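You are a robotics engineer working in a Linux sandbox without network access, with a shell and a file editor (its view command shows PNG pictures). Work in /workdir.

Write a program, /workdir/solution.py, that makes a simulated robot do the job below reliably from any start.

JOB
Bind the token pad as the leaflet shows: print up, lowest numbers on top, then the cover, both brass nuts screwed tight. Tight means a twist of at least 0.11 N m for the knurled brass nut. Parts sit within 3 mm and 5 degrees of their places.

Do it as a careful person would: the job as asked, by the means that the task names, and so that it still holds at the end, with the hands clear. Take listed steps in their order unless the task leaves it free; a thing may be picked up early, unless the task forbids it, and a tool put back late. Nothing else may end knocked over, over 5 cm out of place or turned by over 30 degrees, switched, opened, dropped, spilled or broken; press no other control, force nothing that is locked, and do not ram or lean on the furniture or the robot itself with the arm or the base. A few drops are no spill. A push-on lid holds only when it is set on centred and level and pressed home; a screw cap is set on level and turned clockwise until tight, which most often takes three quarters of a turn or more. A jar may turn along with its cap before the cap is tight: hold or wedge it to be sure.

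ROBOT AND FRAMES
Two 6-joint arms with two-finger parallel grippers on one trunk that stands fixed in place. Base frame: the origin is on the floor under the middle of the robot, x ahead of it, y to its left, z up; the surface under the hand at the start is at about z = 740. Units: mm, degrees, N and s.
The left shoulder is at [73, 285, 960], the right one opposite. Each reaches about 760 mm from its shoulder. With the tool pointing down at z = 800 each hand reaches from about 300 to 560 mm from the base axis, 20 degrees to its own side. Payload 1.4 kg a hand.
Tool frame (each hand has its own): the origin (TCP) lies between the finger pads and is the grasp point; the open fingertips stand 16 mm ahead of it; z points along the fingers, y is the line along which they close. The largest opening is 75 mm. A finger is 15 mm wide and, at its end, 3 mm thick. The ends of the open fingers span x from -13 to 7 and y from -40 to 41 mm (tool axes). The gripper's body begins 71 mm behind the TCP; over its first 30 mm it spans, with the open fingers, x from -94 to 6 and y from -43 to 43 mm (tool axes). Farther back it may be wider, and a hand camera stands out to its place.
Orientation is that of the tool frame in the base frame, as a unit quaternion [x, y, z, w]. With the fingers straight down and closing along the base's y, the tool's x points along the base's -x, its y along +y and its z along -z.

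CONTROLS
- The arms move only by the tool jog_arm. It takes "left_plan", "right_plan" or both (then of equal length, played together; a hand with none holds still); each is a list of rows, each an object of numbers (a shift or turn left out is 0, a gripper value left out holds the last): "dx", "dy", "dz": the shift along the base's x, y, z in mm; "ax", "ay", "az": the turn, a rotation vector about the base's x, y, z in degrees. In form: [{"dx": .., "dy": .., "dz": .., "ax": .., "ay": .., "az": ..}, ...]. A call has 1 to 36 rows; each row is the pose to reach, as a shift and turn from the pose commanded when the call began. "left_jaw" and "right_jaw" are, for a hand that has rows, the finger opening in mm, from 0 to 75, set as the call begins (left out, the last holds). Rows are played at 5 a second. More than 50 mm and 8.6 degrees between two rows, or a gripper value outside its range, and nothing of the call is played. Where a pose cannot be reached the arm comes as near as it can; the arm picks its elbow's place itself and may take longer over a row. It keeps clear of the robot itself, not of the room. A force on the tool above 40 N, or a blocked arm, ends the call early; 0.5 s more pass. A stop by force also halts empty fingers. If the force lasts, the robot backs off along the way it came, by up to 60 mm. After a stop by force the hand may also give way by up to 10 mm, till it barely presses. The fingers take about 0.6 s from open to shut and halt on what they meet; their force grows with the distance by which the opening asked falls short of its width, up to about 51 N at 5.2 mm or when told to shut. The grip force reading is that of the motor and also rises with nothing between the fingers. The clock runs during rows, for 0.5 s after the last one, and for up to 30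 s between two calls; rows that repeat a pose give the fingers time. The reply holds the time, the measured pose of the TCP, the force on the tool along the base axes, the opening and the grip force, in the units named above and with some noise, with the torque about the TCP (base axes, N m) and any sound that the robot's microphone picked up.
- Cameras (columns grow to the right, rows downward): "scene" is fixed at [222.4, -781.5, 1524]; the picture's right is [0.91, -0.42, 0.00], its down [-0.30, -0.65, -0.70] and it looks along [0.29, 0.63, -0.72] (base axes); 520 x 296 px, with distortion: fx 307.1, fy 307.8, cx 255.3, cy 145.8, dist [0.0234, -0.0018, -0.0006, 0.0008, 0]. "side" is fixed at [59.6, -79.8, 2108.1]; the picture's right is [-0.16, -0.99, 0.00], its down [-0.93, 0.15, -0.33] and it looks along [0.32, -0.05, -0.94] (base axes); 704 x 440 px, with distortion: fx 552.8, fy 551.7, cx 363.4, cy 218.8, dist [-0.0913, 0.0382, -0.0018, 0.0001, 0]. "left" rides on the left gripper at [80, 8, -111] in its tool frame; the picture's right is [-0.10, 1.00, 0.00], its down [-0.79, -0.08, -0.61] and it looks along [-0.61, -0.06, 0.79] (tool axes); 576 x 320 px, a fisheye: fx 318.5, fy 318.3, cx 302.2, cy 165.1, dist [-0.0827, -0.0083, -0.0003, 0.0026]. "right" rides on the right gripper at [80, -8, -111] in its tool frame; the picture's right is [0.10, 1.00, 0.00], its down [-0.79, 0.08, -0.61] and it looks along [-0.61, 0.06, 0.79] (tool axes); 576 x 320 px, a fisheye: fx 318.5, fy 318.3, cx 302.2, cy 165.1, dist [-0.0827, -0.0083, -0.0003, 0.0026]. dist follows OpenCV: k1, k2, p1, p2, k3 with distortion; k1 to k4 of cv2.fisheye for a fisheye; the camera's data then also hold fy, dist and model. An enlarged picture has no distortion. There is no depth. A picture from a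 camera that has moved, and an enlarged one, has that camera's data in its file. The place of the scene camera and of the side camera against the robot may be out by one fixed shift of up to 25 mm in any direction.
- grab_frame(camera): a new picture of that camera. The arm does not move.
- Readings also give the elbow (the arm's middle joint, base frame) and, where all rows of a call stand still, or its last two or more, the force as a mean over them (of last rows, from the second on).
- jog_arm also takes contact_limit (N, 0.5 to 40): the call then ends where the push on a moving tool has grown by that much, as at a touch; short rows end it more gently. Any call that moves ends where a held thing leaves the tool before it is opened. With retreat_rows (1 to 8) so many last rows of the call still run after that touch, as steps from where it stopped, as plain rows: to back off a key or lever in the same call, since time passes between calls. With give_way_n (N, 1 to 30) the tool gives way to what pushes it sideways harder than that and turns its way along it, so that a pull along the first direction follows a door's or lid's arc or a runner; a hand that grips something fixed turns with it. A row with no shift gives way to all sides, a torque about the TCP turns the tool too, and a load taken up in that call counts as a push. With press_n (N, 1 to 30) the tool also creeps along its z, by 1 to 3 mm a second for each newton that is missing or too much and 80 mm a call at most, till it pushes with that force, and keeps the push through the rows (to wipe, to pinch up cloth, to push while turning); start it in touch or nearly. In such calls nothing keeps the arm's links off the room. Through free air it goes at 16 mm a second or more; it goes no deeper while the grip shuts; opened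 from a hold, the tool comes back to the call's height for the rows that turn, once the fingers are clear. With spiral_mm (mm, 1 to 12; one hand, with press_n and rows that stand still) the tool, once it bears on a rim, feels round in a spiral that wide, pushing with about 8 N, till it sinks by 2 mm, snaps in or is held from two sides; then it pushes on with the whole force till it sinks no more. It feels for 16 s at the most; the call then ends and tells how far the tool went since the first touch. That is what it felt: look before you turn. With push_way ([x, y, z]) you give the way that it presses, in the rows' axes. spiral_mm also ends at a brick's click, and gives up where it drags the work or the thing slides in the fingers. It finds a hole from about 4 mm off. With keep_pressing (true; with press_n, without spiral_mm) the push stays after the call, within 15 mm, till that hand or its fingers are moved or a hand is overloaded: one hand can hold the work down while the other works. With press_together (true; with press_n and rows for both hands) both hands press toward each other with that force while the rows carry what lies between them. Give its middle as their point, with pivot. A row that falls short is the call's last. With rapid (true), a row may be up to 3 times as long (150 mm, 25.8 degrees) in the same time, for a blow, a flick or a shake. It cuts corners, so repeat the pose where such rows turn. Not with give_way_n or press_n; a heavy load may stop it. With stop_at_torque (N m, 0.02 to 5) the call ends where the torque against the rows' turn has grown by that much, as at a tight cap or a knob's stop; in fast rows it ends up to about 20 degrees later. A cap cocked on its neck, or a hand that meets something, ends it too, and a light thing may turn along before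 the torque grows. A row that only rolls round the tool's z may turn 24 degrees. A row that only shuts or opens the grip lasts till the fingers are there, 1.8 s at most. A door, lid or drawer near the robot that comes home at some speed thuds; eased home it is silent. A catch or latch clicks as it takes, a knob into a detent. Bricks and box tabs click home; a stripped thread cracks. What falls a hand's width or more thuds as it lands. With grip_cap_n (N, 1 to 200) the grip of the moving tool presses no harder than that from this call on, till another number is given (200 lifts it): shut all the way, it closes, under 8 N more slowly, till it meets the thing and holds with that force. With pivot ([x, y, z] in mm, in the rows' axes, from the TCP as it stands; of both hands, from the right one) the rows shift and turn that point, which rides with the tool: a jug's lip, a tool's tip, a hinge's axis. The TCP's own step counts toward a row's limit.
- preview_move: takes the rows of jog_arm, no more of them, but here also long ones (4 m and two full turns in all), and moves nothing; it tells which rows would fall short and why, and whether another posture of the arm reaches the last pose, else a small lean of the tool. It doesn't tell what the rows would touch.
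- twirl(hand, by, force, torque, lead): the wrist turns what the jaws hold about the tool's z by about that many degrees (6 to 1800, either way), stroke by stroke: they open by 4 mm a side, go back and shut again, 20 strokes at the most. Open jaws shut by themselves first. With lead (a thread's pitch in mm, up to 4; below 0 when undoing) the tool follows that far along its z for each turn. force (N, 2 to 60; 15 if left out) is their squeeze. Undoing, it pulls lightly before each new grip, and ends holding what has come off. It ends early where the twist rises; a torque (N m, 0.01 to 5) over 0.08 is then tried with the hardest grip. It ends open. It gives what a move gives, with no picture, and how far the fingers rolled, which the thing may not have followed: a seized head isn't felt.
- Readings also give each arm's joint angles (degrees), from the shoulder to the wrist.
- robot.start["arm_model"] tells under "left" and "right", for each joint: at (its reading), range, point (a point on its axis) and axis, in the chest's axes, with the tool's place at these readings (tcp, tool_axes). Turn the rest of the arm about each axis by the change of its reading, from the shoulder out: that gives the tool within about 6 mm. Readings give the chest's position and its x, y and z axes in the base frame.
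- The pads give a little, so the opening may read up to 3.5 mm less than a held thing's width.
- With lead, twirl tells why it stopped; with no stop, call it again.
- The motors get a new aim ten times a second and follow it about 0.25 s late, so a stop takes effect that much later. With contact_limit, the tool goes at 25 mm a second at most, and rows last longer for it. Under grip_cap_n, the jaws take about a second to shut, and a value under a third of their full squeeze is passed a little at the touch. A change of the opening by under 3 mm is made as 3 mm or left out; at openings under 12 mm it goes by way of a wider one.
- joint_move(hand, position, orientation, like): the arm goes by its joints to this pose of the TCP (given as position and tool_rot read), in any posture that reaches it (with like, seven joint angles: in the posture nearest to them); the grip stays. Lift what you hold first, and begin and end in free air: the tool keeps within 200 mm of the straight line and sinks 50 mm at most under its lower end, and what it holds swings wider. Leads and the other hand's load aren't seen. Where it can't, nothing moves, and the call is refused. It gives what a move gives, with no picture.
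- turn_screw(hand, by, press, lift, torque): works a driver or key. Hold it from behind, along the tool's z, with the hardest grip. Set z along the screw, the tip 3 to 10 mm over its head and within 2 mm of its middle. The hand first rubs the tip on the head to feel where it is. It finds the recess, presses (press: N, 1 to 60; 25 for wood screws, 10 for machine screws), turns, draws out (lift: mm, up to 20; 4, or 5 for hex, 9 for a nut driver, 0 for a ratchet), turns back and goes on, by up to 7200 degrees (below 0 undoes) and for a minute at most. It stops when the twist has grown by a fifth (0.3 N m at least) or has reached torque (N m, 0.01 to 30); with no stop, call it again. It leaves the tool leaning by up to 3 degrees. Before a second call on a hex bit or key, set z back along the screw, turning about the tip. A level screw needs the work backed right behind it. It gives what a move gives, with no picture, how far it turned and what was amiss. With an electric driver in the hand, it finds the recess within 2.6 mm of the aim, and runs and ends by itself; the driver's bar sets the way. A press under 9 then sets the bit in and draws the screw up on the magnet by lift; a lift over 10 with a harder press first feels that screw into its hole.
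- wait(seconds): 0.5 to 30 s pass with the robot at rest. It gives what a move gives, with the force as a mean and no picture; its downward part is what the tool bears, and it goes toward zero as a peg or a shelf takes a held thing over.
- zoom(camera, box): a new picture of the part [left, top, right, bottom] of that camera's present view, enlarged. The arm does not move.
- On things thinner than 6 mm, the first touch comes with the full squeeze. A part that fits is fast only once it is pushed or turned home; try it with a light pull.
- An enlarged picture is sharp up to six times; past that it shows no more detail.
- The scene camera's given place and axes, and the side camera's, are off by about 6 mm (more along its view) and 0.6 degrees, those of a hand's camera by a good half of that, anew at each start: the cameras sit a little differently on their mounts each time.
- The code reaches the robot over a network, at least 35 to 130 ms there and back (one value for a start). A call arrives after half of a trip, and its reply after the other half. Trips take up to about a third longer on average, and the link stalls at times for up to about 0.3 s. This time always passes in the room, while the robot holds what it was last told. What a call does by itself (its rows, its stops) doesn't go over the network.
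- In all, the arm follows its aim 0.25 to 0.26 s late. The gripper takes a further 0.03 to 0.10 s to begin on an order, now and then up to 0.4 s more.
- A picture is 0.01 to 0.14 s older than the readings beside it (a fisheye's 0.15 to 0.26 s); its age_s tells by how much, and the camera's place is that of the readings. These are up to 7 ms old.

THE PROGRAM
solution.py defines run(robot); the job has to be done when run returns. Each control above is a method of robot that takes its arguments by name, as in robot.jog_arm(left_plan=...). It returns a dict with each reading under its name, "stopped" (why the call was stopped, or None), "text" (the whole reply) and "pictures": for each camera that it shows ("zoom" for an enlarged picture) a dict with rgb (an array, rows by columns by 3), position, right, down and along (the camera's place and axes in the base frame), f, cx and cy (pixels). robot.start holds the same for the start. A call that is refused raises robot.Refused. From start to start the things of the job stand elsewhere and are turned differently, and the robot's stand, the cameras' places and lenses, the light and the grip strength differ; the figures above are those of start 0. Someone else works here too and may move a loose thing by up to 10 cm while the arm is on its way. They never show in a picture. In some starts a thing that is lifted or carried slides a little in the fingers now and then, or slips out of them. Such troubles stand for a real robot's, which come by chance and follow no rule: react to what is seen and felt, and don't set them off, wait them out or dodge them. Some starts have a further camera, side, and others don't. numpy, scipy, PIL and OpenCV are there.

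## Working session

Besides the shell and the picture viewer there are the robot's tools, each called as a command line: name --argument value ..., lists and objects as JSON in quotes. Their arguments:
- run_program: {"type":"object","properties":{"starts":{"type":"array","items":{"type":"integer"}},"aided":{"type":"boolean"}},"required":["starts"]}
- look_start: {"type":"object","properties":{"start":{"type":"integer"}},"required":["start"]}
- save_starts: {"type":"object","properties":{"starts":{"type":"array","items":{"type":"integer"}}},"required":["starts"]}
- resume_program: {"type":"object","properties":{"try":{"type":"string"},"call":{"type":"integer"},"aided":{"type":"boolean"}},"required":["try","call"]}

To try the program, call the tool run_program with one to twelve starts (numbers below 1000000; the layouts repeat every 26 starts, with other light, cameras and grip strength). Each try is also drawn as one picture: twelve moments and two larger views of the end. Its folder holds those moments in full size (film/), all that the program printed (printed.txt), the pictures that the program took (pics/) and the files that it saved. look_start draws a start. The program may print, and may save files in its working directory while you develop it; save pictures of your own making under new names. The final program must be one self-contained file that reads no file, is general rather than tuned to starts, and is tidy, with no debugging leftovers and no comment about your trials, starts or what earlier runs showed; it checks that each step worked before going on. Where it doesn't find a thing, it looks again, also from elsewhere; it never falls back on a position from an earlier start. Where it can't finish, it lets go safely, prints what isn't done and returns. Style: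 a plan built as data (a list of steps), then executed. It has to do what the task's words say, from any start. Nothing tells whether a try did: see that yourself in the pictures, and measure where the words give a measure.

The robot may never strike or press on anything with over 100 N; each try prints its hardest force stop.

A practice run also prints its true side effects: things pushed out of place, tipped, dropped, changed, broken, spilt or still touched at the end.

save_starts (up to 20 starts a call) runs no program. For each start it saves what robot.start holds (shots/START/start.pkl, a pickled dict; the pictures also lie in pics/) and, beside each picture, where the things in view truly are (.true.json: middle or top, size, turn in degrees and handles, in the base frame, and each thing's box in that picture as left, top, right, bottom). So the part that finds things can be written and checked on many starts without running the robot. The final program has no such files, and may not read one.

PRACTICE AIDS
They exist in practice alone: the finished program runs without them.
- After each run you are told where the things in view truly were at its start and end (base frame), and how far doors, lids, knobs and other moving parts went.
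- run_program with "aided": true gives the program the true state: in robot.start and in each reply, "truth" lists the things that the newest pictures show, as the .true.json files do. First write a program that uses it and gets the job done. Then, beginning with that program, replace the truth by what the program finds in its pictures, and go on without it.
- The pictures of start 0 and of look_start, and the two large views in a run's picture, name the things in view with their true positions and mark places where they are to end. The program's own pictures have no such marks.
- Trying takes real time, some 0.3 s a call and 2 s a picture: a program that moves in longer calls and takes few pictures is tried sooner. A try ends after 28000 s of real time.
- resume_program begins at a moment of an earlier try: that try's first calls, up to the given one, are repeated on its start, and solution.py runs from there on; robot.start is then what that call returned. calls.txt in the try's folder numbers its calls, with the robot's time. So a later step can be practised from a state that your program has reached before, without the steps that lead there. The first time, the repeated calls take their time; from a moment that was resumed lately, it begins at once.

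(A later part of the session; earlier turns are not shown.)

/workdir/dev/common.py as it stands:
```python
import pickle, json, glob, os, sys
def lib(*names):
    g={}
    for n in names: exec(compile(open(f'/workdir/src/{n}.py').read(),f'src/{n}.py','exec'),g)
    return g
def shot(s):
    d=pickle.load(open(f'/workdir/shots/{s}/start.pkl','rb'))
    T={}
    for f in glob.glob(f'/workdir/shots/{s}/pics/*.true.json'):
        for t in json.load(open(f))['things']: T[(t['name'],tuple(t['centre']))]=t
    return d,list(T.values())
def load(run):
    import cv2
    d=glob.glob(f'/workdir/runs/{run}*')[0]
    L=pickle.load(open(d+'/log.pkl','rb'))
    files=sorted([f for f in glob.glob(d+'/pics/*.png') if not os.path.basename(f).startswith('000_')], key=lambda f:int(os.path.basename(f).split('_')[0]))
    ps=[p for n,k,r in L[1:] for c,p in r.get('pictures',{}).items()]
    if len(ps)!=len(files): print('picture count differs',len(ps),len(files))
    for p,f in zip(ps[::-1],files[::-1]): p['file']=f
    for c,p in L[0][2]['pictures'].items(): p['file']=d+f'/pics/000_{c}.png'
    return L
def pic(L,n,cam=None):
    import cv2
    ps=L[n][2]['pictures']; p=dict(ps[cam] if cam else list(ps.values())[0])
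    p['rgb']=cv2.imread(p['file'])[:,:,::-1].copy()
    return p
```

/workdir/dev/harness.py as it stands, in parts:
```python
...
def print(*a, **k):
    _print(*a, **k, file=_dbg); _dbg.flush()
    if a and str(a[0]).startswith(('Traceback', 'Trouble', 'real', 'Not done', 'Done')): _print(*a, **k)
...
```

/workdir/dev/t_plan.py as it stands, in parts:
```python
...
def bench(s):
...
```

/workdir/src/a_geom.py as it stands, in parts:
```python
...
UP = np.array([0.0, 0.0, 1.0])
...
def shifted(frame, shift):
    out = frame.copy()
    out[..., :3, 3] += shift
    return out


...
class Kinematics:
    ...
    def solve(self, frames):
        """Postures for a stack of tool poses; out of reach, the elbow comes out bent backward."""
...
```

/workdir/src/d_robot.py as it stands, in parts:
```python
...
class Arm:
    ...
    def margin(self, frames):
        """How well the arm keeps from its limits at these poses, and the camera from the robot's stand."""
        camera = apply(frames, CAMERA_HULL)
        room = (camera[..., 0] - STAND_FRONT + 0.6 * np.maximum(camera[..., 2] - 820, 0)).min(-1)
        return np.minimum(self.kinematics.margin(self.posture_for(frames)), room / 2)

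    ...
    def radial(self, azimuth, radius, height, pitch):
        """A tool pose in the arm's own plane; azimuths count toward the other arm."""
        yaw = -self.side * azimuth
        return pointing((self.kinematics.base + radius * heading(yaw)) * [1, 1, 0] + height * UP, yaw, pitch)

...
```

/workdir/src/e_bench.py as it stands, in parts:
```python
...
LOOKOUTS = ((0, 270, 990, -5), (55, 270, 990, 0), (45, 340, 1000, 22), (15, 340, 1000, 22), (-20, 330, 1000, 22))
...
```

```bash
cd /workdir && python3 - <<'E'
import glob,re,numpy as np,collections
R=collections.defaultdict(list)
for f in glob.glob('runs/0[23]*/dbg.txt'):
    n=collections.Counter()
    for l in open(f):
        w=l.replace('[',' ').replace(']',' ').split()
        if len(w)>10 and w[1]=='cal':
            n[w[2]]+=1
            if n[w[2]]>4 and float(w[-1])<22: R[w[3]].append(float(w[7]))
for k,v in R.items(): print(k,len(v),np.median(v).round(2),np.std(v).round(2))
E
grep -h stacked runs/020*/dbg.txt | cut -c1-80; cat dev/t_plan.py
```

```text
board 39 0.28 1.37
blue 84 0.15 1.13
green 34 0.31 0.87
pink 41 -0.17 0.68
yellow 41 -0.05 0.98
cover 3 0.65 0.12
202 stacked [ 0.37  0.24  0.5   0.02 -0.18  0.04]
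699 stacked [ 0.72 -0.03  0.73  0.08 -0.32 -0.02]
945 stacked [ 0.41  0.44  1.02  0.01  0.02 -0.  ]
1371 stacked [ 0.68 -0.1   0.5  -0.16  0.07  0.02]
1471 stacked [-0.59  0.32  0.61 -0.27 -0.    0.12]
155 stacked [ 1.52  0.44  0.64 -0.01 -0.19  0.13]
220 stacked [ 7.01 -3.86  0.52 -0.11  0.05  0.02]
261 stacked [-0.31  0.37  1.11 -0.03  0.   -0.02]
318 stacked [-0.07 -0.45  0.52 -0.1   0.04 -0.08]
381 stacked [ 0.18 -0.47  0.44 -0.14  0.02 -0.01]
133 stacked [ 0.44 -0.44  0.41  0.22  0.27  0.01]
209 stacked [-0.45 -0.77  0.49  0.19  0.12  0.02]
249 stacked [ 0.35 -0.36  0.23 -0.    0.32 -0.08]
313 stacked [-0.57 -0.17  0.78  0.03  0.05  0.06]
357 stacked [-0.79  1.77  0.67  0.1   0.23 -0.38]
from common import *
import numpy as np, time
np.set_printoptions(suppress=True,precision=0,linewidth=190)
G=lib('a_geom','b_cam','c_vision','d_robot','e_bench','f_plan'); globals().update(G)
LINES=[]
G['debug']=lambda *a: LINES.append(a)
class R:
    class Refused(Exception): pass
def bench(s):
    d,T=shot(s); r=R(); r.start=d; b=Bench(r)
    for t in T:
        F=flat_pose(*t['centre'][:2],t['foot_top_z'][1],t['yaw']); n=t['name']
        if 'nut' in n: b.note('nut',F)
        elif 'wad' in n: b.note(n.split()[0],F)
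        elif 'pad cover' in n: b.note('cover',F)
        elif 'board' in n: b.note('board',levelled(F,743))
    return b
if __name__=='__main__':
  for s in range(26):
    b=bench(s); t=time.time(); c=site_costs(b,b.pad()[None])[0]; out=[f'{s:2d} board {b.pad()[:2,3]} cost {c:.0f}']
    if c>30:
        spots,costs=free_spots(b,'board',b.pad()); sc=site_costs(b,spots)
        m=best_move(b,'board',b.pad(),spots,costs+3*sc+0.1*distance(spots,b.pad()),False)
        if m: out.append(f'-> {m.end[:2,3]} turn {wrap(yaw_of(m.end)-yaw_of(b.pad())):.0f} c{site_costs(b,m.end[None])[0]:.0f}'); b.slabs['board']=m.end
        else: out.append('NO BOARD MOVE')
    for name in (*WADS,'cover','nut','nut'):
        F=b.nuts[0] if name=='nut' else b.slabs[name]; o=name[:2]+':'
        for k in range(4):
            goals=np.array([pose(b.heads()[len(b.capped)]+5*UP,turn(UP,y)) for y in range(0,360,20)]) if name=='nut' else b.pad(THICKNESS[name])[None]
            m,last=next_move(b,name,F,goals)
            if not m: o+='FAIL'; break
            sk=wrap(2*yaw_of(m.grip))/2 if name!='nut' else 0
            o+=f"{m.arm.hand[0].upper()}{180-tilt_of(m.grip):.0f}"+(f's{sk:.0f}' if abs(sk)>1 else '')
            if last: break
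            b.forget(name,F); F=m.end; b.note(name,F)
        b.forget(name,F)
        if name=='nut': b.capped.append(1)
        else: P=b.pad(THICKNESS[name]); b.slabs.pop(b.stack[-1]); b.stack.append(name); b.slabs[name]=P
        out.append(o)
    print(*out,f'{time.time()-t:.0f}s')
```

```bash
cd /workdir && python3 - <<'E'
import pickle
L=pickle.load(open('runs/032_start0/log.pkl','rb'))
for i in (178,179,180,181,184):
    n,k,r=L[i]; print(i,n,list(k),[ (len(v),v[-1]) for v in k.values() if isinstance(v,list)]); print('\n'.join(l for l in r['text'].splitlines() if not any(w in l for w in('moment','width','grip_f','chest','tool_rot'))))
E
grep -E "^(34[5-9]|3[5-9][0-9]) |Trouble" runs/032_start14/dbg.txt | cut -c1-160 | head -30
```

```text
178 zoom ['camera', 'box'] [(4, 175)]
0.95 times; it has an f, cx and cy of its own
179 jog_arm ['right_plan'] [(13, {'dx': -71.237, 'dy': -108.413, 'dz': 68.337, 'ax': -4.249, 'ay': -21.788, 'az': -19.243})]
time: 245.7
left_position: [363.3, 410.5, 992.1]
left_wrist_force: [-0.4, 0.4, 0.7]
left_joint angles: [-20.2, 2.9, 0.0, 98.6, 59.3, 89.7, 0.4]
left_elbow: [91.1, 311.0, 1224.0]
right_position: [365.5, -410.3, 997.1]
right_wrist_force: [2.6, 0.1, 1.0]
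right_joint angles: [-20.0, 1.4, 0.0, 99.3, 57.9, 90.6, 2.9]
right_elbow: [85.0, -309.1, 1224.1]
right joints allow a turn about the tool's z of: [120.0, -120.0]
180 jog_arm ['left_plan'] [(14, {'dx': -40.89, 'dy': -109.625, 'dz': -2.595, 'ax': -4.96, 'ay': 26.444, 'az': -19.83})]
time: 247.9
left_position: [324.4, 311.5, 1005.0]
left_wrist_force: [-3.5, 0.7, -2.2]
left_joint angles: [-3.4, 13.8, 0.0, 84.8, 87.6, 88.1, -1.7]
left_elbow: [142.8, 305.1, 1216.0]
left hand out of reach, approached as far as the arm can: row 8 (row 8: joint 4 at its end (1 is at the shoulder); short by 5.0 mm and 2.0 degrees)
right_position: [365.5, -410.3, 997.1]
right_wrist_force: [1.4, -0.7, -0.1]
right_joint angles: [-20.0, 1.4, 0.0, 99.3, 57.9, 90.6, 2.9]
right_elbow: [85.0, -309.1, 1224.1]
left joints allow a turn about the tool's z of: [120.0, -120.0]
181 jog_arm ['left_plan'] [(8, {'dx': -1.99, 'dy': -10.625, 'dz': -15.495, 'ax': 1.66, 'ay': 1.44, 'az': -1.496})]
time: 248.9
left_position: [324.6, 308.9, 1005.1]
left_wrist_force: [0.3, -0.4, 0.0]
left_joint angles: [-2.8, 13.8, 0.0, 84.8, 87.6, 88.1, -1.7]
left_elbow: [143.2, 304.0, 1215.9]
left hand out of reach, approached as far as the arm can: row 2 (row 2: joint 4 at its end (1 is at the shoulder); short by 4.0 mm and 1.0 degrees)
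right_position: [365.5, -410.3, 997.1]
right_wrist_force: [0.6, -0.3, 0.7]
right_joint angles: [-20.0, 1.4, 0.0, 99.3, 57.9, 90.6, 2.9]
right_elbow: [85.0, -309.1, 1224.1]
left joints allow a turn about the tool's z of: [120.0, -120.0]
184 jog_arm ['left_plan'] [(8, {'dx': 0.61, 'dy': -5.525, 'dz': -13.295, 'ax': 1.959, 'ay': 0.758, 'az': -0.479})]
time: 251.8
left_position: [321.7, 306.7, 1002.8]
left_wrist_force: [0.6, 0.6, 0.7]
left_joint angles: [-2.5, 13.8, 0.0, 85.5, 87.6, 87.8, -1.8]
left_elbow: [143.2, 304.0, 1215.9]
left hand out of reach, approached as far as the arm can: row 2 (row 2: joint 4 at its end (1 is at the shoulder); short by 5.0 mm and 1.0 degrees)
right_position: [365.5, -410.3, 997.1]
right_wrist_force: [1.5, 0.4, 0.7]
right_joint angles: [-20.0, 1.4, 0.0, 99.3, 57.9, 90.6, 2.9]
right_elbow: [85.0, -309.1, 1224.1]
left joints allow a turn about the tool's z of: [120.0, -120.0]
Trouble: the blue slipped from the right hand
349 fit right blue True [0.75 1.   0.73 0.75 1.   1.  ] [ 374.72 -201.23  829.76] -89.39 tilt 0.91 []
349 inhand [-0.69  0.12 -0.04  0.04 -0.09  0.01]
350 round [ 476.44 -152.02  795.  ] tilt 0.0 score 0.83 found 1.0 err 0.084
351 round [ 477.71 -255.92  795.  ] tilt 0.0 score 0.81 found 1.0 err 0.102
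351 posts 103.90954702248827 [-2.09 -0.68 -0.14]
352 settle True [ 0.93 -1.16  0.19  0.47 -1.15 -0.11]
Trouble: the blue slipped from the right hand
Trouble: the right hand can't reach that far
Trouble: the right hand can't reach that far
Trouble: the right hand can't reach that far
Trouble: the right hand can't reach that far
    raise Trouble("it went wrong again and again")
<run_path>.Trouble: it went wrong again and again
```

```bash
cd /workdir && cat > /tmp/a.py <<'E'
import sys; sys.path.insert(0,'dev')
from t_plan import *
b=bench(0); a=b.arms[0]
for l in list(LOOKOUTS)+[(0,270,975,0),(0,260,985,2),(0,240,985,0),(55,270,985,3),(0,230,975,-3)]:
    t=a.radial(*l); print(l, a.margin(t), a.margin(shifted(t,18*UP)), a.kinematics.solve(t))
E
python3 /tmp/a.py
```

```text
(0, 270, 990, -5) 0.6350598911734977 -3.541854502485819 [  0.  14.  88. 185.  -0.   0.]
(55, 270, 990, 0) 5.51019575457623 1.3573124887273877 [-55.   9.  88. 180.  -0.   0.]
(45, 340, 1000, 22) 26.07082732540556 21.928548197808382 [-45.   4.  86. 158.   0.   0.]
(15, 340, 1000, 22) 26.07082732540556 21.928548197808382 [-15.   4.  86. 158.   0.   0.]
(-20, 330, 1000, 22) 26.192628499820785 22.067683279484356 [ 20.   2.  86. 158.   0.   0.]
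(0, 270, 975, 0) 8.923480856786725 4.8229915795035225 [  0.   9.  91. 180.  -0.   0.]
(0, 260, 985, 2) 8.857561126574467 4.7429813270074135 [  0.   5.  89. 178.   0.   0.]
(0, 240, 985, 0) 7.349578801882444 3.2478227281886802 [  0.   3.  90. 180.  -0.   0.]
(55, 270, 985, 3) 9.592848737277066 5.470223461273449 [-55.   6.  89. 177.   0.   0.]
(0, 230, 975, -3) 7.189232999018884 3.1007813392990613 [  0.   3.  92. 183.  -0.   0.]
```

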